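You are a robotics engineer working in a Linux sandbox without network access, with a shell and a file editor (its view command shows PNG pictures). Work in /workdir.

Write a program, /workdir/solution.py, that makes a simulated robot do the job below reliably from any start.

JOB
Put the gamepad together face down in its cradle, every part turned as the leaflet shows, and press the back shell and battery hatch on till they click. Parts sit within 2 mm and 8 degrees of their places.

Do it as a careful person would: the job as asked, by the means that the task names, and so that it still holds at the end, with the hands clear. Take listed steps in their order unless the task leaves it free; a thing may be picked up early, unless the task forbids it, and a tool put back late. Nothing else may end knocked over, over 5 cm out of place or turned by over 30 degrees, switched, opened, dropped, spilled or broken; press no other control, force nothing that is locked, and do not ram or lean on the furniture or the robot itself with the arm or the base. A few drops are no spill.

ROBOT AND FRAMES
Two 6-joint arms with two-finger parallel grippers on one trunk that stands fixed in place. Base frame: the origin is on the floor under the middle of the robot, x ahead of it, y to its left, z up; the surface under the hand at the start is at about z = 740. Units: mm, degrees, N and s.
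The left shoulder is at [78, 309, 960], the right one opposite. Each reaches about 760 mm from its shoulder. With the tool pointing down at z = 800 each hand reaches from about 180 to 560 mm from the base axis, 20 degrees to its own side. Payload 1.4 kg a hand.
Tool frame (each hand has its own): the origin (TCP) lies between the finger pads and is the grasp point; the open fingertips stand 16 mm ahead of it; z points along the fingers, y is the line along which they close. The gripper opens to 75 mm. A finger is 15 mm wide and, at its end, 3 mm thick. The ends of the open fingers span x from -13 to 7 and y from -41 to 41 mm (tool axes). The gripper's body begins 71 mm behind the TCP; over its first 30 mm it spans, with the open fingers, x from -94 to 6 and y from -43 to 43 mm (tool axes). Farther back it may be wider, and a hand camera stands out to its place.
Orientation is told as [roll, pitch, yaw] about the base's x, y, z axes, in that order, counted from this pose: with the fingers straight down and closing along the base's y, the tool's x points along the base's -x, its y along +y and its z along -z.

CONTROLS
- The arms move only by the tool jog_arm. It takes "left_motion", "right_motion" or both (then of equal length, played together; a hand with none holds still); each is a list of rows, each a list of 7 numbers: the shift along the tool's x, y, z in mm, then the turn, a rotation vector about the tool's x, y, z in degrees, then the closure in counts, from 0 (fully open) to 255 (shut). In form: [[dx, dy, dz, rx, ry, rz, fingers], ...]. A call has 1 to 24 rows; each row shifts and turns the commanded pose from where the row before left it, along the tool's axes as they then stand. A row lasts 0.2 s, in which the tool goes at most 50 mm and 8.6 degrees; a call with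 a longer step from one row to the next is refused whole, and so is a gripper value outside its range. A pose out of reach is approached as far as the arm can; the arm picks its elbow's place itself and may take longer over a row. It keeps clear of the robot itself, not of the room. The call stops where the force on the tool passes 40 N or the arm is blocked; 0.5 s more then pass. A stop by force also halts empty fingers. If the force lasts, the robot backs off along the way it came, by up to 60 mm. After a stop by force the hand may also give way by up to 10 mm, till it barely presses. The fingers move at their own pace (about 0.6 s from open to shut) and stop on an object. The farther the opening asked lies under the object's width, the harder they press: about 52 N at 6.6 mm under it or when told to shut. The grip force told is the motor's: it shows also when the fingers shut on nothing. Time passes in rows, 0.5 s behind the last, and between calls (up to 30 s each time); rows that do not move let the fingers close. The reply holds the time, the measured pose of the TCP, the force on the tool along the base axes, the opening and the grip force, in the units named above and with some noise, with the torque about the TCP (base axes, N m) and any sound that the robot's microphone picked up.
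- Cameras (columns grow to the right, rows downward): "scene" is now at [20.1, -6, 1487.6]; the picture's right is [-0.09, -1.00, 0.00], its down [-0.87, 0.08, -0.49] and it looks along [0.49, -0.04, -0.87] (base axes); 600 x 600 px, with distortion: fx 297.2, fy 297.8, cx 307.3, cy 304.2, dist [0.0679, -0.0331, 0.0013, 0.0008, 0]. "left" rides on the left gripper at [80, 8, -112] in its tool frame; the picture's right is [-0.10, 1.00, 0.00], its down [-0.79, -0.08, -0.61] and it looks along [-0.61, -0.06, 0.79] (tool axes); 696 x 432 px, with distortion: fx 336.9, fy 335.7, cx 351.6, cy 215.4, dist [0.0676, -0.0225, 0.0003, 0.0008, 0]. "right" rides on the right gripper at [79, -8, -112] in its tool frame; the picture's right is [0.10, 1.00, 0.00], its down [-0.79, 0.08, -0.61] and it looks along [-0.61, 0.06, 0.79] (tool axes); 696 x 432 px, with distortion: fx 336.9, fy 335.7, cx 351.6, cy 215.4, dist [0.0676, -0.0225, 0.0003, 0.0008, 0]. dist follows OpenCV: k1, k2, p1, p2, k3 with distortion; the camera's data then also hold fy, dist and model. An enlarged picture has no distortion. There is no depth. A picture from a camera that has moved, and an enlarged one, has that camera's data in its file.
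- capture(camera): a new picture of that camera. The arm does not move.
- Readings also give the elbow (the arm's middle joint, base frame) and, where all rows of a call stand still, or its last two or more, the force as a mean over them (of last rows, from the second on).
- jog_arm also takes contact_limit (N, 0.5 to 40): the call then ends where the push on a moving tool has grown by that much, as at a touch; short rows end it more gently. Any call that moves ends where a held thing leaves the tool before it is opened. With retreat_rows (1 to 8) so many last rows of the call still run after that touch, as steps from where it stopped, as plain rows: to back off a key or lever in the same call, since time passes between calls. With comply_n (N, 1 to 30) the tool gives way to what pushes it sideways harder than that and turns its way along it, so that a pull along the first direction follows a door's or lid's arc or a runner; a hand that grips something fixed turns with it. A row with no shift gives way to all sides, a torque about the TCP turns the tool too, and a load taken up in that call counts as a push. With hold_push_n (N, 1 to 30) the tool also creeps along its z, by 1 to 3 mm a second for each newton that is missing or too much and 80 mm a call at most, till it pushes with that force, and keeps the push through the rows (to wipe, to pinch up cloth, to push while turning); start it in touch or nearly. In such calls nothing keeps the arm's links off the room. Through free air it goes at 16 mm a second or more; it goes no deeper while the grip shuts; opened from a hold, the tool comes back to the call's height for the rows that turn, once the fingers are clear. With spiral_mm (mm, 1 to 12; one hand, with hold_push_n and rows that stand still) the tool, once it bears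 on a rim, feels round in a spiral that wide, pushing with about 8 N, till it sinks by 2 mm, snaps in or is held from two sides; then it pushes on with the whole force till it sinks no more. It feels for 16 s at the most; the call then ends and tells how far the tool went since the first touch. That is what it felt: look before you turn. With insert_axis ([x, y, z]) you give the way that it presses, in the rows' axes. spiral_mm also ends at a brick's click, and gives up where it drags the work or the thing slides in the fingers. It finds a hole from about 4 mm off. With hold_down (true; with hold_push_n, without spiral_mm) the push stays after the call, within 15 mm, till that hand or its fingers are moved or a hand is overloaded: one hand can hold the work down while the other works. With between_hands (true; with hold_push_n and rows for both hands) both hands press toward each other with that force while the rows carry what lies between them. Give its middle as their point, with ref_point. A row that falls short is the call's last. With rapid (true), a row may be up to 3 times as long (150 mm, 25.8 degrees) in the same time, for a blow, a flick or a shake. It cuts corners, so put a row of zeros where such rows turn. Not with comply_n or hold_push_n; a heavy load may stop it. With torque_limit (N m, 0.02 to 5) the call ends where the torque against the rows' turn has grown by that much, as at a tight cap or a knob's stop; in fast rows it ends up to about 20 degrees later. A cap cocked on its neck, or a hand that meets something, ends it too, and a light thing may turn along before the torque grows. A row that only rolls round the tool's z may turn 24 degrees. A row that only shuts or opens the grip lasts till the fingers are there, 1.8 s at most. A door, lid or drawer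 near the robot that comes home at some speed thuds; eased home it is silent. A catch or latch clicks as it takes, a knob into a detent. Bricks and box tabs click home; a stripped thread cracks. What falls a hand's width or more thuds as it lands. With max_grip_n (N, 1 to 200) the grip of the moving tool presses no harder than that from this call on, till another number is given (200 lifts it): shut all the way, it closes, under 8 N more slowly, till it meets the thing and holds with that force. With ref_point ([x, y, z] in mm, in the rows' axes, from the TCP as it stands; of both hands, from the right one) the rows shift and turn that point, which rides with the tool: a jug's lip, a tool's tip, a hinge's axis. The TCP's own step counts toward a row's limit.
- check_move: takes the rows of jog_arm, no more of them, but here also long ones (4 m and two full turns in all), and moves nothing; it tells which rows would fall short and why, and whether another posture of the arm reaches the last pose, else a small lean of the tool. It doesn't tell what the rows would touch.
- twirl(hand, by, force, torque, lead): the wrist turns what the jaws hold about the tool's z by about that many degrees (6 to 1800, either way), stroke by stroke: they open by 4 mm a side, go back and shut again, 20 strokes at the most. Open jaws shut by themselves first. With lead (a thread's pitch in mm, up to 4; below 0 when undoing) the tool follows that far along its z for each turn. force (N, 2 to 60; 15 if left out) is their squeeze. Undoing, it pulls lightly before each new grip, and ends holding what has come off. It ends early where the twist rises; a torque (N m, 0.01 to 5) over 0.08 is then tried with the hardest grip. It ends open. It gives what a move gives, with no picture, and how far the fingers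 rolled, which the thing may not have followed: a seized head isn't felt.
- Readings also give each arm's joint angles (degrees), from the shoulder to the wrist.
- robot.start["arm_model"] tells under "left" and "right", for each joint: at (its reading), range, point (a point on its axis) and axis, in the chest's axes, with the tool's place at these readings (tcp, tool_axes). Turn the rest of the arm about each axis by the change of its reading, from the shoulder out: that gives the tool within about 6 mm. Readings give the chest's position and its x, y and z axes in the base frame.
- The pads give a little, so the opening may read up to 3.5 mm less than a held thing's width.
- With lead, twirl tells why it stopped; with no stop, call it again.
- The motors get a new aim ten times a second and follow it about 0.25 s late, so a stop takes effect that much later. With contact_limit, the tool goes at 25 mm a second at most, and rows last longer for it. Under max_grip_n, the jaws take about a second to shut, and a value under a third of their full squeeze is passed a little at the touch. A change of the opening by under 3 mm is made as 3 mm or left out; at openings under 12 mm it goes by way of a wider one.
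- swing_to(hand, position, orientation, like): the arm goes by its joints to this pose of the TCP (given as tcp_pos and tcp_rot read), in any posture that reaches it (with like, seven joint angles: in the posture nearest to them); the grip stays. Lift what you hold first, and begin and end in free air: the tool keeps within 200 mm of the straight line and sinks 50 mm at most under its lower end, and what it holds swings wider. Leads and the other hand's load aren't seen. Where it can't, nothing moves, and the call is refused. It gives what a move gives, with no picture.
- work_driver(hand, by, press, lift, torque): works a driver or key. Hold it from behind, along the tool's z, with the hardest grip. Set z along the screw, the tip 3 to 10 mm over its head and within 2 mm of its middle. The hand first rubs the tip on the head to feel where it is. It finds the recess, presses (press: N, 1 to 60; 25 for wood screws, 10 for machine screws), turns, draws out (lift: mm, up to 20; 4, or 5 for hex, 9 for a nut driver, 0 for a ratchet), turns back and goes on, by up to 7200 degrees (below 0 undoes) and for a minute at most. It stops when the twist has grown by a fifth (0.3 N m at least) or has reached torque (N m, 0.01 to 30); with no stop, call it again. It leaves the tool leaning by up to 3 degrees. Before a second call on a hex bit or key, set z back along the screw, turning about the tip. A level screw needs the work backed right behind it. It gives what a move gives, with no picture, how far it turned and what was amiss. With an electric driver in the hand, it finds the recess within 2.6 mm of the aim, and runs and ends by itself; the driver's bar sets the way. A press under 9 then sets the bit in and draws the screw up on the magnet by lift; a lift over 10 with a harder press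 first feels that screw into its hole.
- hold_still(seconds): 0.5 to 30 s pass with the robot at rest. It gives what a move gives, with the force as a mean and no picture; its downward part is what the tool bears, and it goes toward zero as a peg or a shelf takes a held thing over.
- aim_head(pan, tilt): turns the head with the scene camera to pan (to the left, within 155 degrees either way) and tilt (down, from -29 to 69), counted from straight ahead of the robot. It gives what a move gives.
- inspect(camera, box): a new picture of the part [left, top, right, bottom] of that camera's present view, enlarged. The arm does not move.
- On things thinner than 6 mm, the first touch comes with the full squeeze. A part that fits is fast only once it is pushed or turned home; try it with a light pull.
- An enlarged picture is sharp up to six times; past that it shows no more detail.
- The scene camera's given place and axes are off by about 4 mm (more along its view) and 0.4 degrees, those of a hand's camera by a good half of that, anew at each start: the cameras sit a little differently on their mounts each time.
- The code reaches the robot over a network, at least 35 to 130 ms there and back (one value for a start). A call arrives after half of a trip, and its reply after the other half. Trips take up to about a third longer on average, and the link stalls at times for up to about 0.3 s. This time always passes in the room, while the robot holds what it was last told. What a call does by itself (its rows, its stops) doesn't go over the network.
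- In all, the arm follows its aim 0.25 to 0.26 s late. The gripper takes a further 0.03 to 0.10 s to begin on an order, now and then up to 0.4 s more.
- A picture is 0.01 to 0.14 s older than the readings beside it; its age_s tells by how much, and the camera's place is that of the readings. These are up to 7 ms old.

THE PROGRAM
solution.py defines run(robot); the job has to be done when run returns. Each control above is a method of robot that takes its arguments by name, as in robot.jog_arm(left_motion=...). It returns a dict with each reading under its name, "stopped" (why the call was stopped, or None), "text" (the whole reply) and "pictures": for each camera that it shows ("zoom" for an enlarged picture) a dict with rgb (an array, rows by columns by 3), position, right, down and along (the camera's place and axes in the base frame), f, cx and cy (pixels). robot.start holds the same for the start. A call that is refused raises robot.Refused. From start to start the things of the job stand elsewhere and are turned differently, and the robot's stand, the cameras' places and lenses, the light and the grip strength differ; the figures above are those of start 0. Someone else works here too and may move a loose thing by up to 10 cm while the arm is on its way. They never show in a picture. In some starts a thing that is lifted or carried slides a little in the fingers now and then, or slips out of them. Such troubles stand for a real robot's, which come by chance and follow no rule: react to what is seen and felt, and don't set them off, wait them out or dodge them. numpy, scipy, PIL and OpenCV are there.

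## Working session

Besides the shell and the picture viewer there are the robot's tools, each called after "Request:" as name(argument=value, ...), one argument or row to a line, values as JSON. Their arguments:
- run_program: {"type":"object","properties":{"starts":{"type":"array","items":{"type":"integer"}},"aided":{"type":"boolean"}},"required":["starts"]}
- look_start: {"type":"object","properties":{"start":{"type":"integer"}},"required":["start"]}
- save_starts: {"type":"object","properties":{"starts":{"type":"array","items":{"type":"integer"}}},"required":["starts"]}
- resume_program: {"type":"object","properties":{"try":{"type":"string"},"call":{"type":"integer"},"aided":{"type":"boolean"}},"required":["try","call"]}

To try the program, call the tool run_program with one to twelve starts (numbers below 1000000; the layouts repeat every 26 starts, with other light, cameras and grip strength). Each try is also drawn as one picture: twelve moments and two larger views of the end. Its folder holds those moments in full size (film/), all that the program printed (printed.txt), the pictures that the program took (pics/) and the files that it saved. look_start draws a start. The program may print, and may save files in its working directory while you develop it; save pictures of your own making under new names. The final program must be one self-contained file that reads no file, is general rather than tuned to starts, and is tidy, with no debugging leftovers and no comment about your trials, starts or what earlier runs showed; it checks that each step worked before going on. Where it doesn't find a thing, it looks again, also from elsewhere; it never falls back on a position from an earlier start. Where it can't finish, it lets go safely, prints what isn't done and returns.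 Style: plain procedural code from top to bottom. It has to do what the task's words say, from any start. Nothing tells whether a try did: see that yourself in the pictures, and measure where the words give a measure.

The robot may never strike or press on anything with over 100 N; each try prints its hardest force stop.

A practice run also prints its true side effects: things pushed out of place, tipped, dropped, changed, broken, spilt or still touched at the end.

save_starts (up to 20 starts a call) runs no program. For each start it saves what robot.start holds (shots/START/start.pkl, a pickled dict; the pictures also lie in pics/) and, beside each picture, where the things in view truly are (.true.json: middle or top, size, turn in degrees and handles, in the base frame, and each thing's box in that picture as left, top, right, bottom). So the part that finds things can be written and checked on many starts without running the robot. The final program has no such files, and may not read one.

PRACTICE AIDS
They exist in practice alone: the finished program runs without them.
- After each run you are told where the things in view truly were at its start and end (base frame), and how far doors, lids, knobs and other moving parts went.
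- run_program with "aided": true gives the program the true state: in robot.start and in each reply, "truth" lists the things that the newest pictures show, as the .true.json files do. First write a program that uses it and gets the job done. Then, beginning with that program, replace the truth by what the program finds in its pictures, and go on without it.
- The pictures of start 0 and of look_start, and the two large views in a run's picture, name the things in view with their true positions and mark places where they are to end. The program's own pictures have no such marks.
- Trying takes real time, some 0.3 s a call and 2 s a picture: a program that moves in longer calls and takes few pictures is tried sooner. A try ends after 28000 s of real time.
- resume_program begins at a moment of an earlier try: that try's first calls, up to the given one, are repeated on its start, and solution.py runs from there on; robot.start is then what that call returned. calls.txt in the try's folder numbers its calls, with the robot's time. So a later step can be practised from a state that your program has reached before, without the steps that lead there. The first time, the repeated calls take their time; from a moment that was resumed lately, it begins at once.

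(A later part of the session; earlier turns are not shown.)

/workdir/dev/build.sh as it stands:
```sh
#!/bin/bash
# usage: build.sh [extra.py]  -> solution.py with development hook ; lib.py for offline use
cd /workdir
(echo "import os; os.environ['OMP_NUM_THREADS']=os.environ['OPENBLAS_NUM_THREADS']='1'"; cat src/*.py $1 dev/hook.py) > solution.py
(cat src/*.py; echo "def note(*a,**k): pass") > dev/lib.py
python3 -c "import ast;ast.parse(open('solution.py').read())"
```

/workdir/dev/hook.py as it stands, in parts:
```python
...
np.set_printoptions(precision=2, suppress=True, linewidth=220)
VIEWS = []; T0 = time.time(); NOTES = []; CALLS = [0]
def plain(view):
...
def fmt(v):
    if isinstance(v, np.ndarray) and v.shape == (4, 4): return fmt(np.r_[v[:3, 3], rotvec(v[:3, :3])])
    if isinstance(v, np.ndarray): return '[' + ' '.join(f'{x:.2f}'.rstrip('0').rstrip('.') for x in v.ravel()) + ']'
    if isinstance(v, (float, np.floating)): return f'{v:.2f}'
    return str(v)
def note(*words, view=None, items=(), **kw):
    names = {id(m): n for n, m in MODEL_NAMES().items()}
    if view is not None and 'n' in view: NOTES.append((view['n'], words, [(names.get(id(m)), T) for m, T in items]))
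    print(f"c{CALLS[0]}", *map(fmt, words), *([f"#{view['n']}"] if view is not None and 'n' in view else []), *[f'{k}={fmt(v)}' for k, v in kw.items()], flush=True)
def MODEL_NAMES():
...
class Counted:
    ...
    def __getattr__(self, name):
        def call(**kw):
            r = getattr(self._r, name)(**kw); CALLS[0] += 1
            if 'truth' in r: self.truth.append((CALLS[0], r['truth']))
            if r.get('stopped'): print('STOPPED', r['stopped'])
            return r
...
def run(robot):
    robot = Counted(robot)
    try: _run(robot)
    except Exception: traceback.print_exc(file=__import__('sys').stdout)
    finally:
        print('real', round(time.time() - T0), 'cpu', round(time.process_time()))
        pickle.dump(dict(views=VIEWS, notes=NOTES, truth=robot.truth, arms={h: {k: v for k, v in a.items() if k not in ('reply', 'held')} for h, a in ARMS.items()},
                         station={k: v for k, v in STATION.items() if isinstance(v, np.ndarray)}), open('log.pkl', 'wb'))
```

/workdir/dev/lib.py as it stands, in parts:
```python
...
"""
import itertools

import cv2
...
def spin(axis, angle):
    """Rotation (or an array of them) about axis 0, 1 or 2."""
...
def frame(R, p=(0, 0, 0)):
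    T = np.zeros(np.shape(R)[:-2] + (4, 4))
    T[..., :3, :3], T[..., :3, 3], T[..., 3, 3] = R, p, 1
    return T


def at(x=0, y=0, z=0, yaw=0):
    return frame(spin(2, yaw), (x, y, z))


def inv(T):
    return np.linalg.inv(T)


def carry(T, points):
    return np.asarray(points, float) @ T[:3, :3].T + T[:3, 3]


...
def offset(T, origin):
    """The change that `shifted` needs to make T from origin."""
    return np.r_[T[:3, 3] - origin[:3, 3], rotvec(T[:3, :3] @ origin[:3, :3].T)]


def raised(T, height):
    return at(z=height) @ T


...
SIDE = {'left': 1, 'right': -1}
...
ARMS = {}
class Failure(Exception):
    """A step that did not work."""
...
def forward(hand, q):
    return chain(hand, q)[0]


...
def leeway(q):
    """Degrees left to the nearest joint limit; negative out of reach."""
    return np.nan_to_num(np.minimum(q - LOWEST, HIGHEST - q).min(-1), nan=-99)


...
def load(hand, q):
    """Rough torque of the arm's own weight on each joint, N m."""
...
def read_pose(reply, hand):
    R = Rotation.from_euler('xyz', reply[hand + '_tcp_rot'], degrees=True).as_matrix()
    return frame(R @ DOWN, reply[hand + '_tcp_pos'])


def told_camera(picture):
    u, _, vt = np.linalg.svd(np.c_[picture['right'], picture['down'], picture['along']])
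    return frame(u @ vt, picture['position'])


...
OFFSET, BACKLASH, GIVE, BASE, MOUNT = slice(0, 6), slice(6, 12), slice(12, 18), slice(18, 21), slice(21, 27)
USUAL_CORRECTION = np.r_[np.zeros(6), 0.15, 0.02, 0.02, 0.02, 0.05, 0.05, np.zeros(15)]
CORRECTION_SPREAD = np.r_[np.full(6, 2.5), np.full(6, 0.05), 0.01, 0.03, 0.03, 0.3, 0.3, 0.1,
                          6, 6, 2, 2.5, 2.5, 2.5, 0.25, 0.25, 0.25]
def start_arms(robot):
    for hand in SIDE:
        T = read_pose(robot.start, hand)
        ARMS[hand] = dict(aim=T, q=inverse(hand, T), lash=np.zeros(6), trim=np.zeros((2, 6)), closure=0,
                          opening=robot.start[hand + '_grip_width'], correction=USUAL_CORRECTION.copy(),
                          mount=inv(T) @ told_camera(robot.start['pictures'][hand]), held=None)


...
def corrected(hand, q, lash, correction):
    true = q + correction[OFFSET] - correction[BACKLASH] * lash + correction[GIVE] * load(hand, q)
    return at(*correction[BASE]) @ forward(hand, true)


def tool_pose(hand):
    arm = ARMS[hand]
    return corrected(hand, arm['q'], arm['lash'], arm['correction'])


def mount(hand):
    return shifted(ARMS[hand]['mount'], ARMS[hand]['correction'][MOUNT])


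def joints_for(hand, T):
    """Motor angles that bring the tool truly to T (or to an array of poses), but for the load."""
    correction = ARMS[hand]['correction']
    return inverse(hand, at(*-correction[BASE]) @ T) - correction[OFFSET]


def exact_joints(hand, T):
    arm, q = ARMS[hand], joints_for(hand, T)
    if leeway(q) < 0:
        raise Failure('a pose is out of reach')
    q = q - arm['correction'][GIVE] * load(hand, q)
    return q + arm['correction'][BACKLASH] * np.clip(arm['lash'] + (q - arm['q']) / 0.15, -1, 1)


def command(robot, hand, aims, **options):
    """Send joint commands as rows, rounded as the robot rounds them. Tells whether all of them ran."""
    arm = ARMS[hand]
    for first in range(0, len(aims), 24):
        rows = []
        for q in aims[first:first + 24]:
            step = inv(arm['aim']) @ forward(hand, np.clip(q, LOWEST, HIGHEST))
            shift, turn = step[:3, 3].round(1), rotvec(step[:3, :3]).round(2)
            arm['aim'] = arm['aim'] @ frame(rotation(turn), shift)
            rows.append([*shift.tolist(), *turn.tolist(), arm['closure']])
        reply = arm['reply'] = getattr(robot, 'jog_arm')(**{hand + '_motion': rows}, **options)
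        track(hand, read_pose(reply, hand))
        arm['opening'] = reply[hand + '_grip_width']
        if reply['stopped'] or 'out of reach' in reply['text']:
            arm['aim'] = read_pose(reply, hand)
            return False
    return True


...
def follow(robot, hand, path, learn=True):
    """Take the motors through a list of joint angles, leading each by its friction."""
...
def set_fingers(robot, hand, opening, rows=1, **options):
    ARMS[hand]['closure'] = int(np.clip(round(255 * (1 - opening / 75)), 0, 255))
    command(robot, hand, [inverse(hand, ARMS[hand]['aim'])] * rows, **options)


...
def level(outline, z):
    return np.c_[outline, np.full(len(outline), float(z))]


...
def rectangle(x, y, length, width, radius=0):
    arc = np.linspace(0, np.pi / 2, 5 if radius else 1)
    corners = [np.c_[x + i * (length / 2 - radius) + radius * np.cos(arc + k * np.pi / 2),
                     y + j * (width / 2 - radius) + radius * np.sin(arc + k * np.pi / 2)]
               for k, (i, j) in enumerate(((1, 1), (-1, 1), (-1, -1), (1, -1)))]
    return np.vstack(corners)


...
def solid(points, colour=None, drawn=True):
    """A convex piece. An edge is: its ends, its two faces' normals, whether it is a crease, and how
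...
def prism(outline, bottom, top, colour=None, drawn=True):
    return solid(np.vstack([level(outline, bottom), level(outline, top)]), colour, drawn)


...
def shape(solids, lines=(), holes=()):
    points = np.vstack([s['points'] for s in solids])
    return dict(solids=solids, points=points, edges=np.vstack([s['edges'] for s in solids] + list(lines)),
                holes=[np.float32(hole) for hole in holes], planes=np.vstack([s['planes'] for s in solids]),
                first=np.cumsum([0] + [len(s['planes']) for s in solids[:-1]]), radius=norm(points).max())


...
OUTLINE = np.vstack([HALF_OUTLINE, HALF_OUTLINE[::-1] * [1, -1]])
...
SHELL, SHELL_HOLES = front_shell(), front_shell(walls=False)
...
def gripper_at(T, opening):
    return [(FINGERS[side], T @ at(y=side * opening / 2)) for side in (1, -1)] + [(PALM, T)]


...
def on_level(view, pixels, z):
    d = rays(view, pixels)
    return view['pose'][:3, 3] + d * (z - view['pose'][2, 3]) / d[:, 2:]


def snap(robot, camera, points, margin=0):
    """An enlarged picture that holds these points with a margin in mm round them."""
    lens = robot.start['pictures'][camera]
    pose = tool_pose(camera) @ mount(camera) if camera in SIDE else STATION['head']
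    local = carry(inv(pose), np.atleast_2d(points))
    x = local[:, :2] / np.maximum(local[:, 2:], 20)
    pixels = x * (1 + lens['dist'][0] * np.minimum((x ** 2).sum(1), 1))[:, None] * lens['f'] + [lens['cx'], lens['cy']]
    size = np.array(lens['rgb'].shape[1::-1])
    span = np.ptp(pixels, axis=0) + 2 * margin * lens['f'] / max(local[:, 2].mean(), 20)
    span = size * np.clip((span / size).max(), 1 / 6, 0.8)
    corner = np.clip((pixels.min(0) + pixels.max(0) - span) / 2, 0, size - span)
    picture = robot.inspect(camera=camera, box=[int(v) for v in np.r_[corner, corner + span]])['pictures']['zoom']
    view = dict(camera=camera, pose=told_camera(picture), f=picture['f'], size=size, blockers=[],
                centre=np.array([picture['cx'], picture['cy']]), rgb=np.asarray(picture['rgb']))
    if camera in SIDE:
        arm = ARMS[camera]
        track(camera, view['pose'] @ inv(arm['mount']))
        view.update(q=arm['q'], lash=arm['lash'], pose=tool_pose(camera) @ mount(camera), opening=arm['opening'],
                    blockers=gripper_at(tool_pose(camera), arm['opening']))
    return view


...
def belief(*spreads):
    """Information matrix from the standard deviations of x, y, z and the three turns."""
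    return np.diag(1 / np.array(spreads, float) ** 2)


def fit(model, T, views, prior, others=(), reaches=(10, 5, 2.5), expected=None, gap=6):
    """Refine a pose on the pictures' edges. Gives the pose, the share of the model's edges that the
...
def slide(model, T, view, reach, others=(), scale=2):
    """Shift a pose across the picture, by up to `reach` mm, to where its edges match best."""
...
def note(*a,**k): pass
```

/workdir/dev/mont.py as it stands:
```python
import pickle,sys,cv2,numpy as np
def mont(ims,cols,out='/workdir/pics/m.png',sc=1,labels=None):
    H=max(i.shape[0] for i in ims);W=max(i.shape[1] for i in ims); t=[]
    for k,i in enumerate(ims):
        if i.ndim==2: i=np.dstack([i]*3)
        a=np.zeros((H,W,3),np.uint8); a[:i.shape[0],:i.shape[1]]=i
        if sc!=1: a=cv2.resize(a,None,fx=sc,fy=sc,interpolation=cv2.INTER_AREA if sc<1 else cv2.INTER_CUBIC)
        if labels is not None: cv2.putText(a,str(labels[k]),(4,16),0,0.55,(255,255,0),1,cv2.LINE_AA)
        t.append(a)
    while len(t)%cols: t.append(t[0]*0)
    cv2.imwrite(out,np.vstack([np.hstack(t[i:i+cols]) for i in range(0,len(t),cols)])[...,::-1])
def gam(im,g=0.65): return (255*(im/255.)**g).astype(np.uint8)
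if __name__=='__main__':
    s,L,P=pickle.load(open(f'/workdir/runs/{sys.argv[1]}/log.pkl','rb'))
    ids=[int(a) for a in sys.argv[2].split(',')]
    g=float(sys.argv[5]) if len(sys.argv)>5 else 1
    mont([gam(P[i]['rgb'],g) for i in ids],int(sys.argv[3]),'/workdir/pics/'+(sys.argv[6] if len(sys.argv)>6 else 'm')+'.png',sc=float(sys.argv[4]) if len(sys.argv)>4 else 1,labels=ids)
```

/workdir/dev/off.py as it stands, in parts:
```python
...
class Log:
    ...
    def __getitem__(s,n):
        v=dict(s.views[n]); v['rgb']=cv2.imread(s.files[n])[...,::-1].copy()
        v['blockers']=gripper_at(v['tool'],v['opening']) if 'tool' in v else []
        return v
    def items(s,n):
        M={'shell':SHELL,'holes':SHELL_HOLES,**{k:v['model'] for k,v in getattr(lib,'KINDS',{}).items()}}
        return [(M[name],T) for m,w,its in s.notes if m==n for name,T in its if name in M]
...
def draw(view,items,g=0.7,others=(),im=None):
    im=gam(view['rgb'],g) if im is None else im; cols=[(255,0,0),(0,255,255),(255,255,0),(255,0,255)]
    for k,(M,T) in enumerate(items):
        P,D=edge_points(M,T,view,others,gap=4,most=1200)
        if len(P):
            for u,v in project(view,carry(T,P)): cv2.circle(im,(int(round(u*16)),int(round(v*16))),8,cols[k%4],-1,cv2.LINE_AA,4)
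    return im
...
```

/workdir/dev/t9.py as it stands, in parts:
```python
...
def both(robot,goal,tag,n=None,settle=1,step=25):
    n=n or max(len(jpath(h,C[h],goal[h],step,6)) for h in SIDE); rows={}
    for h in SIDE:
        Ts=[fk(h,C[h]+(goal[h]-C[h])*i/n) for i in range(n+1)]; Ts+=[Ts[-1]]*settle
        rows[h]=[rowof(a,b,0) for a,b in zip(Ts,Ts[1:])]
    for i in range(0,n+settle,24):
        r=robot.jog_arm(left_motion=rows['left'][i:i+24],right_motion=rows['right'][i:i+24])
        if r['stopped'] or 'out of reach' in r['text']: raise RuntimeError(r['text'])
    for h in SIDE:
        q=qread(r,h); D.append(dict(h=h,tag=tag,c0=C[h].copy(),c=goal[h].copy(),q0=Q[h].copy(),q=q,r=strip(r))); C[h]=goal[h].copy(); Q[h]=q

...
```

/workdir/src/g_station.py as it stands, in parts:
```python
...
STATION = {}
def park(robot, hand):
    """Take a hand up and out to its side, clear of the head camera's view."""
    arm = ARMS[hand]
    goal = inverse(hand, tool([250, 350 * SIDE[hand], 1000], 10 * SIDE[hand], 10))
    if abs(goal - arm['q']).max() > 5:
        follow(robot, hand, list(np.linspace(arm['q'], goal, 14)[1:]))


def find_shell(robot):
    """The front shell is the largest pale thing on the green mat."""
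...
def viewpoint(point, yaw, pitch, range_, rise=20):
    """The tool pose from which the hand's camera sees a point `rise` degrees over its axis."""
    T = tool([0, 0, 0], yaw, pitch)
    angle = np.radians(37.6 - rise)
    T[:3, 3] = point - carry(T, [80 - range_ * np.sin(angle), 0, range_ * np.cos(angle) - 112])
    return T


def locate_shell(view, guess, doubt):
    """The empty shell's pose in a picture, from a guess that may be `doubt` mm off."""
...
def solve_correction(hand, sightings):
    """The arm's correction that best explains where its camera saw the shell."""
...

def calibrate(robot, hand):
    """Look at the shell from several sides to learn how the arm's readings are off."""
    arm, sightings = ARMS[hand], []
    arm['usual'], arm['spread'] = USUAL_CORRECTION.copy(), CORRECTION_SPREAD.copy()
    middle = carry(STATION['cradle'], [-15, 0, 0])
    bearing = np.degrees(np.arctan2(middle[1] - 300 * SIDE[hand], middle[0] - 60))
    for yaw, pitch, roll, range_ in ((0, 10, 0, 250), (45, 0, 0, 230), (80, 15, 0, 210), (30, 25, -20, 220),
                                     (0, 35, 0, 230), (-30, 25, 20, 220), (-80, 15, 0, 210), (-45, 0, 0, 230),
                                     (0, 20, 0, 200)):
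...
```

View /workdir/pics/m1.png

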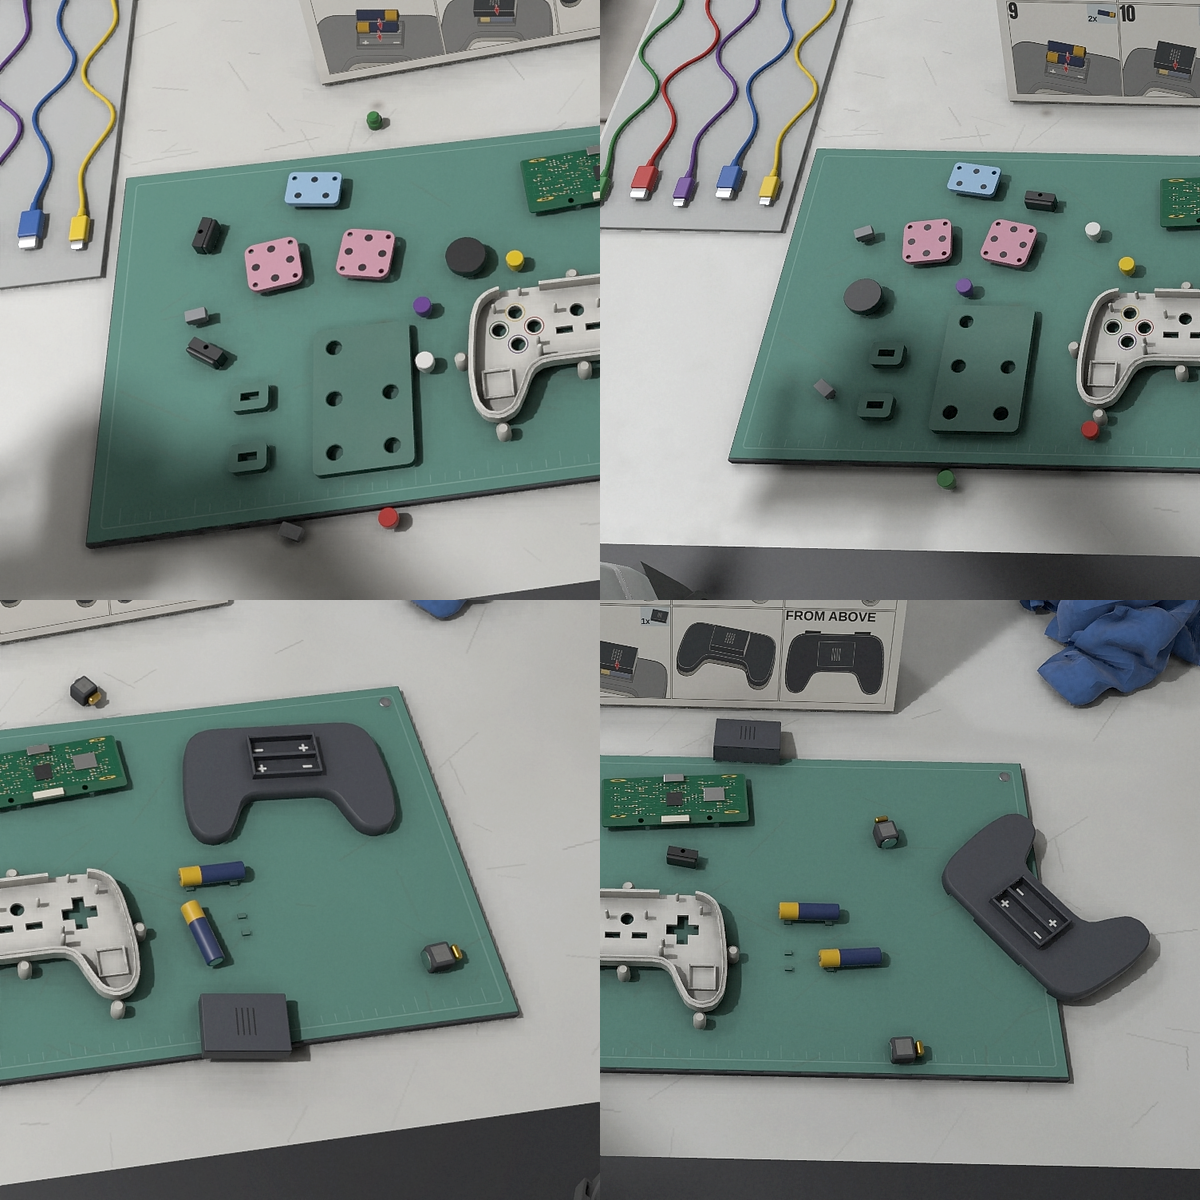

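View /workdir/pics/m.png

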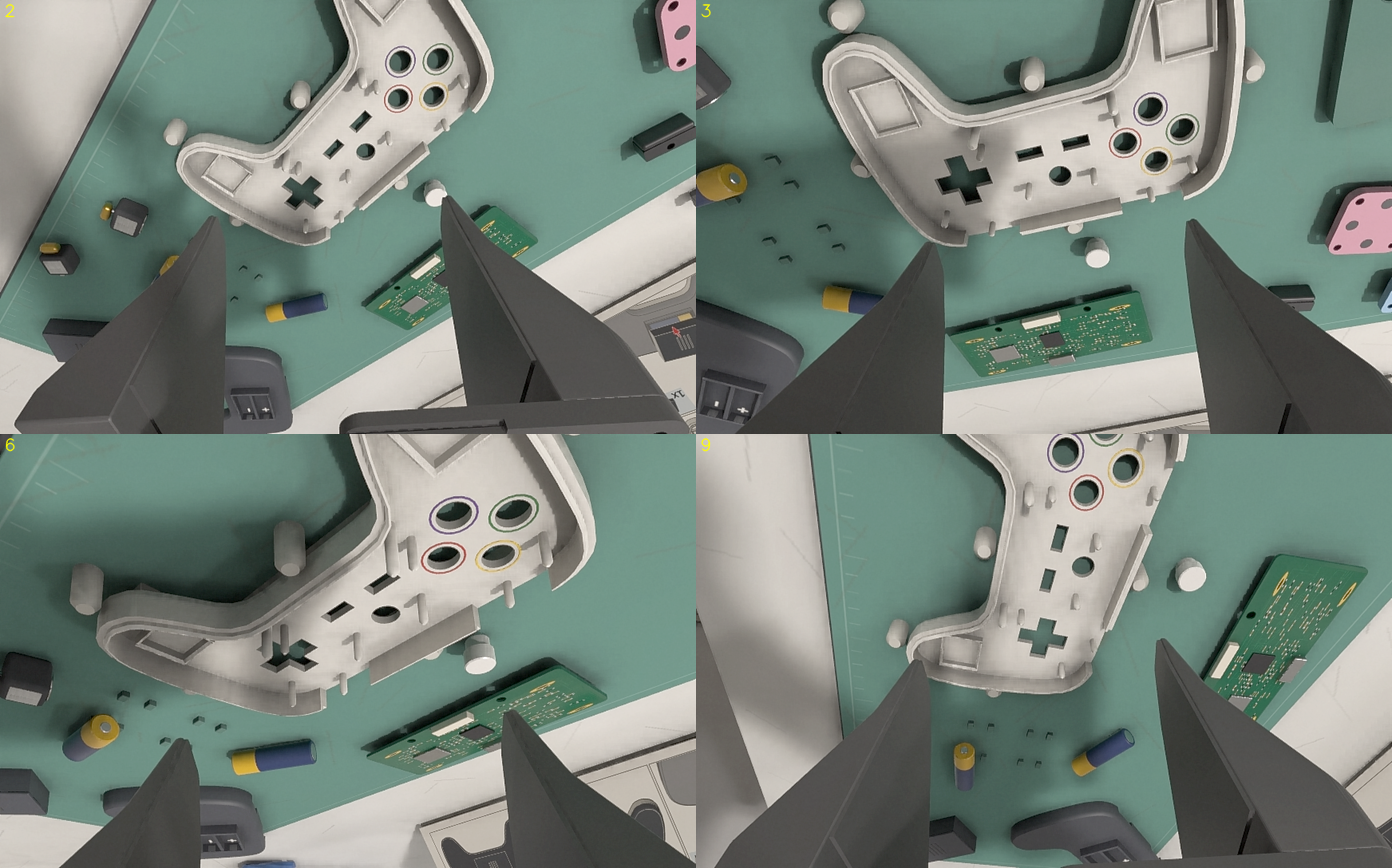

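```bash
cd /workdir/dev; python3 mont.py 006_start0 65,66,67,68,69,70,71,72,73,74,75,76,77,78,79,80,81,82,83,84,85,86,87,88 6 0.33 0.55 m1; python3 - <<'E'
import pickle
s,L,P=pickle.load(open('/workdir/runs/006_start0/log.pkl','rb'))
print(type(L),len(L),len(P)); print({k:(v if k!='rgb' else v.shape) for k,v in P[70].items()})
print(str(L[-1])[:600])
E
```

```text
<class 'list'> 30 89
{'position': array([  20.1,   -6.1, 1487.6]), 'right': array([-0.0916, -0.9958,  0.    ]), 'down': array([-0.8691,  0.08  , -0.488 ]), 'along': array([ 0.486 , -0.0447, -0.8728]), 'f': 1193.7, 'cx': 297.3, 'cy': 388.1, 'age_s': 0.039, 'rgb': (600, 600, 3), 'cam': 'scene', 'tag': 'grip', 'box': [np.float64(232.66070235841477), np.float64(207.2335439155089), np.float64(382.66070235841477), np.float64(357.2335439155089)], 'r': {'stopped': None, 'text': '4.02 times; it has an f, cx and cy of its own', '4.02 times; it has an f, cx and cy of its own': ''}, 'log': {'left': [{'h': 'left', 'cmd': array([[-1.83012702e-01,  9.65925826e-01,  1.83012702e-01,
         3.33636500e+02],
       [ 6.83012702e-01,  2.58819045e-01, -6.83012702e-01,
         1.33030936e+02],
       [-7.07106781e-01, -1.41151879e-16, -7.07106781e-01,
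         1.00605604e+03],
       [ 0.00000000e+00,  0.00000000e+00,  0.00000000e+00,
         1.00000000e+00]]), 'r': {'stopped': None, 'text': "t: 83.7\nleft_tcp_pos: [336.8, 135.9, 1003.9]\nleft_tcp_rot: [-0.8, -43.7, -73.1]\nleft_force: [4.6, 0.7, 2.0]\nleft_mean force: [5.0, 0.1, 2.65]\nleft_moment: [0.12, 0.06, 0.06]\nleft_grip_width: 75.0\nleft_grip_force: 0.0\nleft_joint angles: [18.2, -8.4, 0.0, 112.5, 47.8, 55.0, -46.2]\nleft_elbow: [42.1, 306.1, 1220.9]\nright_tcp_pos: [373.8, -42.6, 901.8]\nright_tcp_rot: [0.4, -9.2, 0.5]\nright_force: [-5.5, -5.0, -0.8]\nright_mean force: [-5.29, -4.66, -1.09]\nright_moment: [0.01, 0.1, 0.04]\nright_grip_width: 75.0\nright_grip_force: 0.0\nright_joint angles: [37.8, 31.8, 0.0, 80.6, 60.0, 95.3, 36.9]\nright_elbow: [186.2, -202.1, 1184.2]\nleft joints allow a turn about the tool's z of: [70.0, -180.0]\nchest position: [0.1, -0.1, 960.1]\nchest axes: [[1.0, 0.0, 0.0], [0.0, 1.0, 0.0], [0.0, 0.0, 1.0]]\nhead pan, tilt: [-5.3, 60.8]", 't': 83.7, 'left_tcp_pos': [336.8, 135.9, 1003.9], 'left_tcp_rot': [-0.8, -43.7, -73.1], 'left_force': [4.6, 0.7, 2.0], 'left_mean force': [5.0, 0.1, 2.65], 'left_moment': [0.12, 0.06, 0.06], 'left_grip_width': 75.0, 'left_grip_force': 0.0, 'left_joint angles': [18.2, -8.4, 0.0, 112.5, 47.8, 55.0, -46.2], 'left_elbow': [42.1, 306.1, 1220.9], 'right_tcp_pos': [373.8, -42.6, 901.8], 'right_tcp_rot': [0.4, -9.2, 0.5], 'right_force': [-5.5, -5.0, -0.8], 'right_mean force': [-5.29, -4.66, -1.09], 'right_moment': [0.01, 0.1, 0.04], 'right_grip_width': 75.0, 'right_grip_force': 0.0, 'right_joint angles': [37.8, 31.8, 0.0, 80.6, 60.0, 95.3, 36.9], 'right_elbow': [186.2, -202.1, 1184.2], "left joints allow a turn about the tool's z of": [70.0, -180.0], 'chest position': [0.1, -0.1, 960.1], 'chest axes': [[1.0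, 0.0, 0.0], [0.0, 1.0, 0.0], [0.0, 0.0, 1.0]], 'head pan, tilt': [-5.3, 60.8]}, 'tag': '', 'g': 0}], 'right': [{'h': 'right', 'cmd': array([[-9.84807753e-01,  1.01123508e-17,  1.73648178e-01,
         3.80000000e+02],
       [ 7.01399568e-17,  1.00000000e+00,  1.29406309e-16,
        -4.00000000e+01],
       [-1.73648178e-01,  1.39659846e-16, -9.84807753e-01,
         9.00000000e+02],
       [ 0.00000000e+00,  0.00000000e+00,  0.00000000e+00,
         1.00000000e+00]]), 'r': {'stopped': None, 'text': "t: 79.5\nleft_tcp_pos: [304.7, 421.7, 980.0]\nleft_tcp_rot: [0.5, -10.3, 20.1]\nleft_force: [3.4, 2.4, 1.5]\nleft_mean force: [3.91, 1.34, 1.38]\nleft_moment: [0.09, -0.03, 0.03]\nleft_grip_width: 75.0\nleft_grip_force: 0.1\nleft_joint angles: [-25.8, 0.3, 0.0, 103.4, 66.0, 89.5, -5.7]\nleft_elbow: [79.0, 308.9, 1224.0]\nright_tcp_pos: [373.4, -42.9, 901.7]\nright_tcp_rot: [0.4, -9.2, 0.5]\nright_force: [-6.6, -5.4, -1.0]\nright_mean force: [-5.59, -4.74, -1.27]\nright_moment: [0.03, 0.09, 0.05]\nright_grip_width: 75.0\nright_grip_force: 0.0\nright_joint angles: [37.8, 31.8, 0.0, 80.7, 60.0, 95.2, 36.9]\nright_elbow: [185.9, -202.8, 1184.0]\nright joints allow a turn about the tool's z of: [80.0, -160.0]\nchest position: [0.1, -0.1, 960.1]\nchest axes: [[1.0, 0.0, 0.0], [0.0, 1.0, 0.0], [0.0, 0.0, 1.0]]\nhead pan, tilt: [-5.3, 60.8]", 't': 79.5, 'left_tcp_pos': [304.7, 421.7, 980.0], 'left_tcp_rot': [0.5, -10.3, 20.1], 'left_force': [3.4, 2.4, 1.5], 'left_mean force': [3.91, 1.34, 1.38], 'left_moment': [0.09, -0.03, 0.03], 'left_grip_width': 75.0, 'left_grip_force': 0.1, 'left_joint angles': [-25.8, 0.3, 0.0, 103.4, 66.0, 89.5, -5.7], 'left_elbow': [79.0, 308.9, 1224.0], 'right_tcp_pos': [373.4, -42.9, 901.7], 'right_tcp_rot': [0.4, -9.2, 0.5], 'right_force': [-6.6, -5.4,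 -1.0], 'right_mean force': [-5.59, -4.74, -1.27], 'right_moment': [0.03, 0.09, 0.05], 'right_grip_width': 75.0, 'right_grip_force': 0.0, 'right_joint angles': [37.8, 31.8, 0.0, 80.7, 60.0, 95.2, 36.9], 'right_elbow': [185.9, -202.8, 1184.0], "right joints allow a turn about the tool's z of": [80.0, -160.0], 'chest position': [0.1, -0.1, 960.1], 'chest axes': [[1.0, 0.0, 0.0], [0.0, 1.0, 0.0], [0.0, 0.0, 1.0]], 'head pan, tilt': [-5.3, 60.8]}, 'tag': '', 'g': 0}]}}
{'h': 'left', 'cmd': array([[-9.25416578e-01, -3.42020143e-01,  1.63175911e-01,
         3.00000000e+02],
       [-3.36824089e-01,  9.39692621e-01,  5.93911746e-02,
         4.20000000e+02],
       [-1.73648178e-01,  2.26928842e-17, -9.84807753e-01,
         9.80000000e+02],
       [ 0.00000000e+00,  0.00000000e+00,  0.00000000e+00,
         1.00000000e+00]]), 'r': {'stopped': None, 'text': "t: 106.3\nleft_tcp_pos: [300.2, 415.6, 979.7]\nleft_tcp_rot: [-0.7, -10.3, 19.1]\nleft_force: [-4.8, -2.2, -2.7]\nleft_mean force: [-4.25, -2.84, -3.1]\nleft_moment: [-0.03, -0.1, -0.06]\nleft_grip_width: 
```

View /workdir/pics/m1.png

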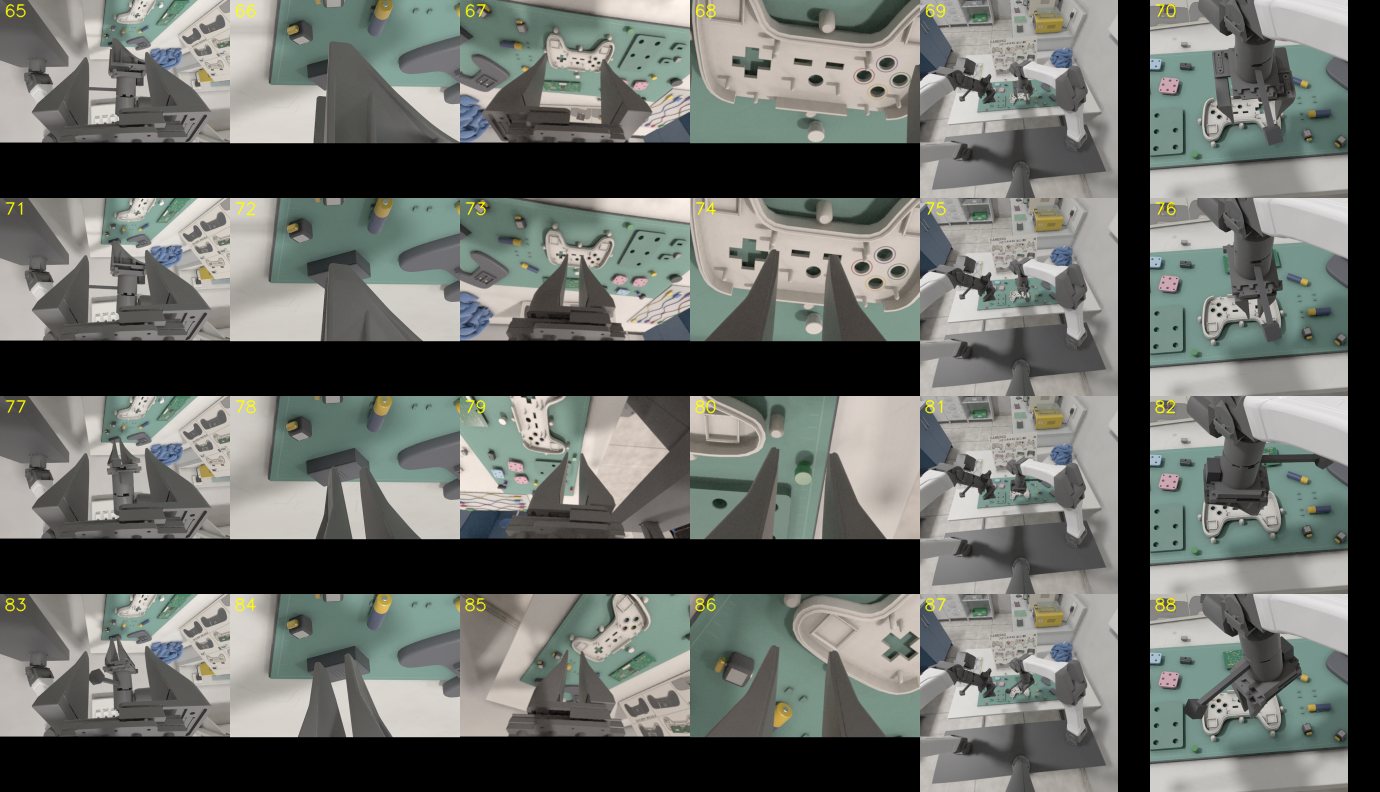

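```bash
cd /workdir/dev; cat > t13.py <<'E'
from off import *
s,L,P=pickle.load(open('/workdir/runs/006_start0/log.pkl','rb'))
ims=[]
for i in (70,76,82,88):
    p=P[i]; v=dict(pose=told_camera(p),f=p['f'],centre=np.array([p['cx'],p['cy']]),size=np.array([600,600]),blockers=[],rgb=p['rgb'])
    T=read_pose(p['log']['right'][-1]['r'],'right')
    im=gam(p['rgb'],0.5)
    for M in (shape([prism(rectangle(-44,0,102,100),-110,-62)]),shape([prism(rectangle(0,0,28,28),-14,14)]),):
        TT=T if M['radius']>50 else T@frame(spin(1,-37.6),[79,-8,-112])@at(z=-14)
        im=draw(v,[(M,TT)],im=im)
    ims.append(im)
mont(ims,2)
E
python3 t13.py
```

```text
(no output)
```

View /workdir/pics/m.png

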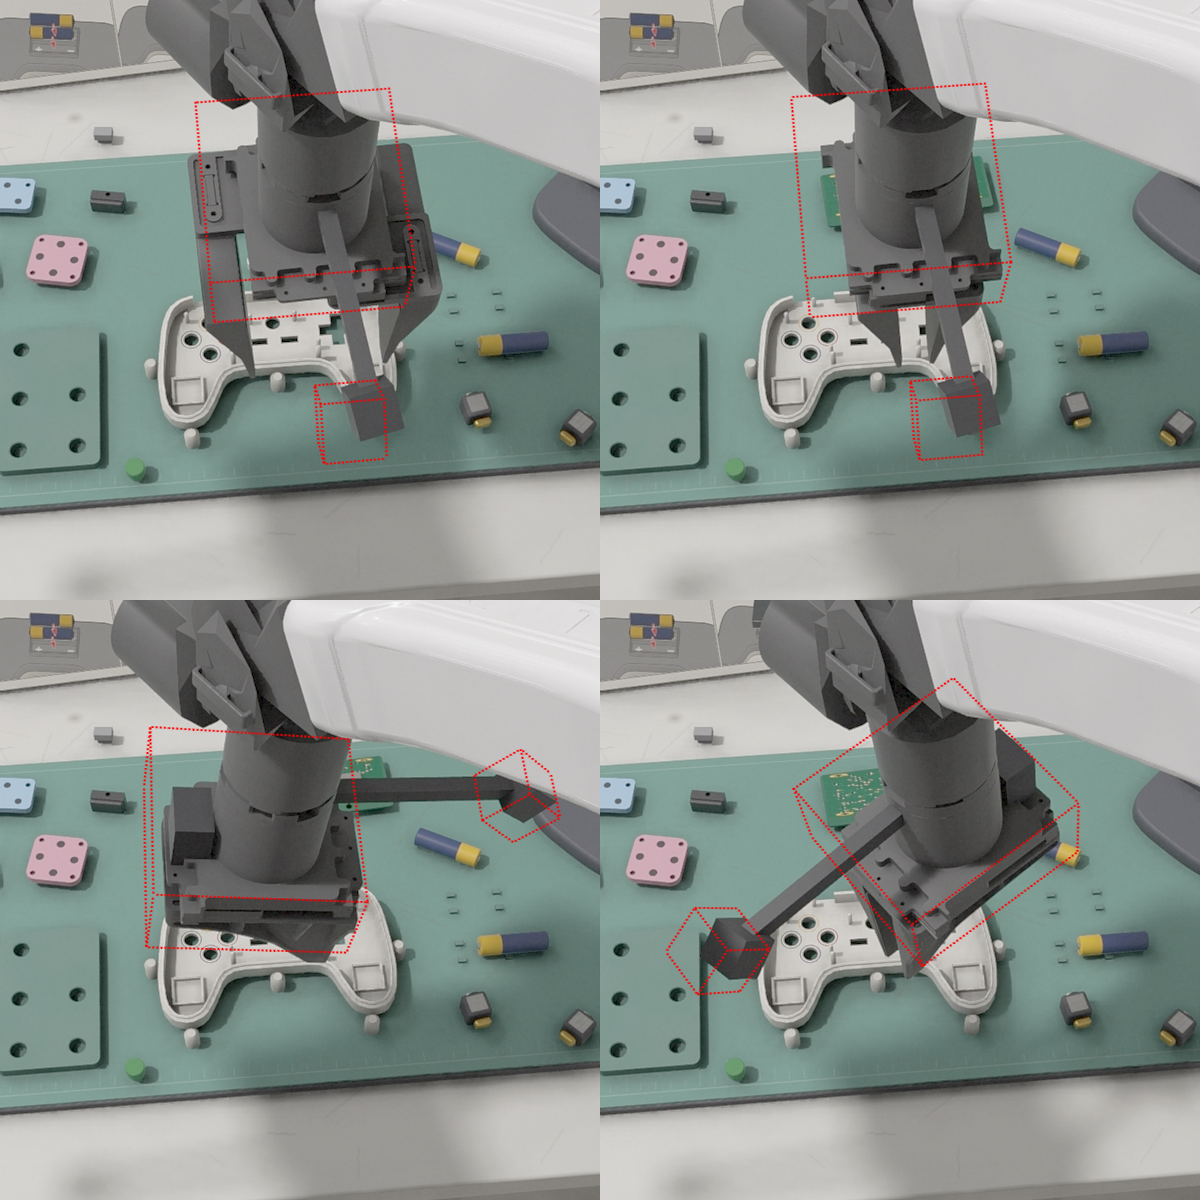

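```bash
cd /workdir; cat > src/e_hand.py <<'E'
def finger(side):
    """A finger's two pieces in the tool's frame, with its inner face at y = 0."""
    tip = [(7, 0, 15.55), (7, 2.17, 16), (7, 2.98, 14.94), (-4.1, 0, 15.55), (-4.1, 2.17, 16), (-5.1, 2.98, 14.94)]
    knee = [(7, 0, -11.9), (7, 7.71, -11.9), (-28.35, 0, -11.9), (-28.35, 4, -11.9)]
    root = [(7, 0, -45.3), (7, 21.5, -45.3), (-70, 0, -45.3), (-70, 6, -45.3)]
    heel = [(7, 0, -66), (7, 30, -66), (-94, 0, -66), (-94, 8, -66)]
    return [np.array(piece) * [1, side, 1] for piece in (tip + knee, knee + root, root + heel)]


@functools.lru_cache(maxsize=500)
def gripper(opening):
    fingers = [solid(piece + [0, side * opening / 2, 0]) for side in (1, -1) for piece in finger(side)]
    model = shape(fingers + [prism(rectangle(-44, 0, 102, 90), -130, -64)])
    heights = model['edges'][:, [2, 5]]
    upright = (np.ptp(heights, axis=1) > 0.1) & (heights.min(1) > -46)
    model['edges'] = model['edges'][upright | (heights.min(1) > 14)]
    model['edges'][:, 12] = 0
    return model


E
python3 - <<'E'
import re
def sub(f,a,b):
    s=open(f).read(); assert a in s,(f,a); open(f,'w').write(s.replace(a,b))
sub('src/a_geometry.py','import itertools\n','import functools\nimport itertools\n')
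sub('src/f_vision.py',"blockers=gripper_at(tool_pose(camera), arm['opening']))","blockers=[(gripper(arm['opening']), tool_pose(camera))])")
sub('dev/off.py',"gripper_at(v['tool'],v['opening'])","[(gripper(v['opening']),v['tool'])]")
sub('src/b_arm.py',"getattr(robot, 'jog_arm')(","robot.jog_arm(")
s=open('src/g_station.py').read()
s=s[:s.index('def calibrate')]+'''def measure_mount(robot, hand):
    """Learn how the camera sits on the hand from a picture of the fingers."""
    arm = ARMS[hand]
    set_fingers(robot, hand, 45, rows=3)
    view = snap(robot, hand, carry(tool_pose(hand), [0, 0, 0]), 22)
    set_fingers(robot, hand, 75)
    view.update(pose=arm['mount'], blockers=[])
    model, prior = gripper(view['opening']), belief(2.5, 2.5, 2.5, 0.2, 0.2, 0.2)
    T, _ = slide(model, np.eye(4), view, 8)
    T, support, _ = fit(model, at(*T[:3, 3]), [view], prior, reaches=(14, 8, 4, 2.5), expected=np.eye(4))
    note('mount', hand, view=view, support=support, T=T)
    if support > 0.35:
        arm['usual'][MOUNT] = offset(inv(T) @ arm['mount'], arm['mount'])
        arm['spread'][MOUNT] = 0.3, 0.15, 0.3, 0.1, 0.1, 0.1
        arm['correction'][MOUNT] = arm['usual'][MOUNT]


def sighting(view, T, information):
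    spread = inv(information) + inv(belief(0.4, 0.4, 0.4, 0.1, 0.1, 0.1))
    return view['q'], view['lash'], inv(view['pose']) @ T, np.linalg.cholesky(inv(spread)).T


def calibrate(robot, hand):
    """Look at the shell from several sides to learn how the arm's readings are off."""
    arm, views, sightings = ARMS[hand], [], []
    arm['usual'], arm['spread'] = USUAL_CORRECTION.copy(), CORRECTION_SPREAD.copy()
    middle = carry(STATION['cradle'], [-15, 0, 0])
    bearing = np.degrees(np.arctan2(middle[1] - 300 * SIDE[hand], middle[0] - 60))
    for yaw, pitch, roll, range_ in ((0, 10, 0, 260), (45, 0, 0, 240), (80, 15, 0, 220), (30, 25, -20, 230),
                                     (0, 35, 0, 250), (-30, 25, 20, 230), (-80, 15, 0, 220), (-45, 0, 0, 240),
                                     (0, 20, 0, 220)):
        for ease in np.linspace(0, 1, 11):
            T = viewpoint(middle, bearing + yaw * (1 - ease), pitch + (30 - pitch) * ease, range_, 15)
            pivot = at(*middle, bearing + yaw * (1 - ease))
            T = pivot @ frame(spin(0, roll)) @ inv(pivot) @ T
            if leeway(joints_for(hand, T)) > 6:
                break
        else:
            continue
        goal = exact_joints(hand, T)
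        follow(robot, hand, list(np.linspace(arm['q'], goal, int(abs(goal - arm['q']).max() / 6) + 3)[1:]))
        if arm['spread'][MOUNT][0] > 1:
            measure_mount(robot, hand)
        view = snap(robot, hand, carry(STATION['cradle'], level(OUTLINE, 5)), 25 if len(sightings) < 2 else 5)
        T, support, information = locate_shell(view, STATION['cradle'], (12, 7, 4)[min(len(sightings), 2)])
        note('calibration', hand, view=view, items=[(SHELL, T)], support=support, off=offset(T, STATION['cradle']))
        views.append(view)
        if support > 0.4:
            sightings.append(sighting(view, T, information))
            solve_correction(hand, sightings)
    sightings = []
    for view in views:
        T = corrected(hand, view['q'], view['lash'], arm['correction'])
        view.update(pose=T @ mount(hand), blockers=[(gripper(view['opening']), T)])
        T, support, information = locate_shell(view, STATION['cradle'], 2)
        note('again', hand, view=view, support=support, off=offset(T, STATION['cradle']))
        if support > 0.45:
            sightings.append(sighting(view, T, information))
    if len(sightings) < 5:
        raise Failure('the shell was not seen well enough to calibrate the arm')
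    errors = solve_correction(hand, sightings)
    note('calibrated', hand, correction=arm['correction'], rms=errors.std(0))
    STATION['sightings', hand] = sightings


'''
open('src/g_station.py','w').write(s)
# hook: print to file, echo only a few lines
s=open('dev/hook.py').read()
s=s.replace("""    print(f"c{CALLS[0]}", *map""","""    print(f"c{CALLS[0]}", *map""").replace("kw.items()], flush=True)","kw.items()], flush=True, file=LOGF)")
s=s.replace("VIEWS = [];","LOGF = open('notes.txt', 'w'); VIEWS = [];").replace("print('STOPPED', r['stopped'])","note('STOPPED', r['stopped'])")
s=s.replace("if isinstance(v, np.ndarray)}), open","if isinstance(v, np.ndarray) or k[0] == 'sightings'}), open")
open('dev/hook.py','w').write(s)
E
cd dev; python3 - <<'E'
import json,numpy as np
from lib import *
def W(run,f,px,z=757):
    p=json.load(open(f'../runs/{run}/pics/{f}_zoom.json')); v=dict(pose=told_camera(p),f=p['f'],centre=np.array([p['cx'],p['cy']]))
    return {k:on_level(v,u,z)[0].round().tolist() for k,u in px.items()}
a=W('004_start1','003',dict(green=(374,120),small=(314,188),sh1=(206,235),pink=(274,265),dpad=(466,256),yellow=(514,259),menu=(197,316),sh2=(206,352),home=(425,361),holder=(250,428),tray=(363,398)))
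b=W('004_start1','004',dict(pcb=(15,175),back=(290,175),cell=(212,274),cell2=(204,333),hatch=(245,420),motor=(441,357)))
print(a,b)
E
cat ../shots/1/pics/000_scene.true.json | python3 -c "
import json,sys
for t in json.load(sys.stdin)['things']: print(t['name'],t['centre'],t['yaw'],t['tilt'])"
```

```text
{'green': [578.0, 118.0, 757.0], 'small': [517.0, 167.0, 757.0], 'sh1': [485.0, 251.0, 757.0], 'pink': [450.0, 198.0, 757.0], 'dpad': [438.0, 50.0, 757.0], 'yellow': [430.0, 14.0, 757.0], 'menu': [414.0, 254.0, 757.0], 'sh2': [383.0, 246.0, 757.0], 'home': [354.0, 86.0, 757.0], 'holder': [319.0, 212.0, 757.0], 'tray': [331.0, 132.0, 757.0]} {'pcb': [501.0, -42.0, 757.0], 'back': [470.0, -263.0, 757.0], 'cell': [390.0, -181.0, 757.0], 'cell2': [342.0, -165.0, 757.0], 'hatch': [271.0, -180.0, 757.0], 'motor': [299.0, -333.0, 757.0]}
pad button [586.0, 118.0, 747.0] 38.0 180
pad button [246.0, 115.0, 747.0] -178.0 0
pad button [399.0, 84.0, 757.0] -153.0 0
home button [354.0, 84.0, 757.0] 43.0 0
pad button [429.0, 12.0, 757.0] -105.0 0
menu button [246.0, 181.0, 747.0] 64.0 0
large contact pad [450.0, 195.0, 759.0] -82.0 0
shoulder button [383.0, 243.0, 756.0] 55.0 0
rumble motor [582.0, -113.0, 748.0] -54.0 0
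menu button [414.0, 251.0, 757.0] -81.0 0
large contact pad [450.0, 125.0, 759.0] -102.0 0
shoulder button [484.0, 248.0, 756.0] 164.0 0
rumble motor [302.0, -333.0, 758.0] 5.0 0
direction pad [437.0, 49.0, 757.0] 88.0 0
small contact pad [515.0, 165.0, 759.0] -98.0 0
gamepad circuit board [500.0, -65.0, 760.0] -86.0 0
```

```bash
cd /workdir; cat > dev/t14.py <<'E'
def jmove(robot,hand,T):
    goal=exact_joints(hand,T); q=ARMS[hand]['q']; path=list(np.linspace(q,goal,int(abs(goal-q).max()/7)+4)[1:])
    low=min(T[2,3],tool_pose(hand)[2,3])
    for p in path[:-1]:
        while forward(hand,p)[2,3]<max(low,830): p[1]-=0.5
    follow(robot,hand,path)
TARGETS={'left':[('green',(586,118,747),12),('small',(515,165,759),28),('sh1',(484,248,756),16),('pink',(450,195,759),30),('menu',(414,251,757),12),('sh2',(383,243,756),16),('holder',(319,212,757),45),('tray',(331,132,757),70),('home',(354,84,757),12),('dpad',(437,49,757),20)],
 'right':[('pcb',(500,-65,760),75),('back',(470,-263,760),95),('cell',(390,-181,757),30),('cell2',(342,-165,757),30),('hatch',(271,-180,757),42),('motor',(302,-333,758),17)]}
def run(robot):
    start_arms(robot)
    for hand in SIDE: park(robot,hand)
    print('shell',find_shell(robot),fmt(STATION['cradle']))
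    for hand in SIDE:
        calibrate(robot,hand)
        for name,p,r in TARGETS[hand]:
            p=np.array(p,float); bearing=np.degrees(np.arctan2(p[1]-300*SIDE[hand],p[0]-60))
            for yaw,pitch in ((0,35),(75,25),(140,10),(0,-25),(-75,25),(-140,10)):
                ok=False
                for e in np.linspace(0,1,11):
                    for rng in np.arange(150+r*0.7,300,5):
                        T=viewpoint(p,bearing+yaw*(1-e),pitch+(30-pitch)*e*(yaw==0),rng,20 if r<60 else 15)
                        if carry(T,[[0,0,16],[-94,0,-64],[100,0,-115]])[:,2].min()>800: break
                    if leeway(joints_for(hand,T))>5: ok=True; break
                if not ok: continue
                jmove(robot,hand,T)
                note(name,yaw,pitch,view=snap(robot,hand,p,r))
        T=tool_pose(hand); jmove(robot,hand,raised(T,60)) if leeway(joints_for(hand,raised(T,60)))>2 else 0
        park(robot,hand)
E
dev/build.sh dev/t14.py
```

```text
(no output)
```

Request:
run_program(
  starts=[1],
)

```text
start 1: the program ran to its end; ended at 375 s after 214 calls; force stops 0; side effects: none; picture: runs/013_start1/film.png
truly, at the start (base frame, mm): pad button middle [586.0, 118.0, 747.0], turned 38.0 degrees; pad button middle [246.0, 115.0, 747.0], turned -178.0 degrees; pad button middle [399.0, 84.0, 757.0], turned -153.0 degrees; home button middle [354.0, 84.0, 757.0], turned 43.0 degrees; pad button middle [429.0, 12.0, 757.0], turned -105.0 degrees; menu button middle [246.0, 181.0, 747.0], turned 64.0 degrees; large contact pad middle [450.0, 195.0, 759.0], turned -82.0 degrees; shoulder button middle [383.0, 243.0, 756.0], turned 55.0 degrees; rumble motor middle [582.0, -113.0, 748.0], turned -54.0 degrees; menu button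 middle [414.0, 251.0, 757.0], turned -81.0 degrees; large contact pad middle [450.0, 125.0, 759.0], turned -102.0 degrees; shoulder button middle [484.0, 248.0, 756.0], turned 164.0 degrees; rumble motor middle [302.0, -333.0, 758.0], turned 5.0 degrees; direction pad middle [437.0, 49.0, 757.0], turned 88.0 degrees; small contact pad middle [515.0, 165.0, 759.0], turned -98.0 degrees; gamepad circuit board middle [500.0, -65.0, 760.0], turned -86.0 degrees
truly, at the end (base frame, mm): pad button middle [586.0, 118.0, 747.0], turned 38.0 degrees; pad button middle [246.0, 115.0, 747.0], turned -178.0 degrees; pad button middle [399.0, 84.0, 757.0], turned -153.0 degrees; home button middle [354.0, 84.0, 757.0], turned 43.0 degrees; pad button middle [429.0, 12.0, 757.0], turned -105.0 degrees; menu button middle [246.0, 181.0, 747.0], turned 64.0 degrees; large contact pad middle [450.0, 195.0, 759.0], turned -82.0 degrees; shoulder button middle [383.0, 243.0, 756.0], turned 55.0 degrees; rumble motor middle [582.0, -113.0, 748.0], turned -54.0 degrees; menu button middle [414.0, 251.0, 757.0], turned -81.0 degrees; large contact pad middle [450.0, 125.0, 759.0], turned -102.0 degrees; shoulder button middle [484.0, 248.0, 756.0], turned 164.0 degrees; direction pad middle [437.0, 49.0, 757.0], turned 88.0 degrees; small contact pad middle [515.0, 165.0, 759.0], turned -98.0 degrees; gamepad circuit board middle [500.0, -65.0, 760.0], turned -86.0 degrees; penlight cell middle [344.0, -163.0, 760.0], turned 12.0 degrees
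shell 0.6240887139422666 [369.96 -28.78 760 -0 -0 -0.14]
Traceback (most recent call last):
  File "solution.py", line 826, in run
    try: _run(robot)
         ~~~~^^^^^^^
  File "solution.py", line 785, in run
    jmove(robot,hand,T)
    ~~~~~^^^^^^^^^^^^^^
  File "solution.py", line 766, in jmove
    follow(robot,hand,path)
    ~~~~~~^^^^^^^^^^^^^^^^^
  File "solution.py", line 261, in follow
    raise Failure('the arm was stopped')
<run_path>.Failure: the arm was stopped
real 365 cpu 10
```

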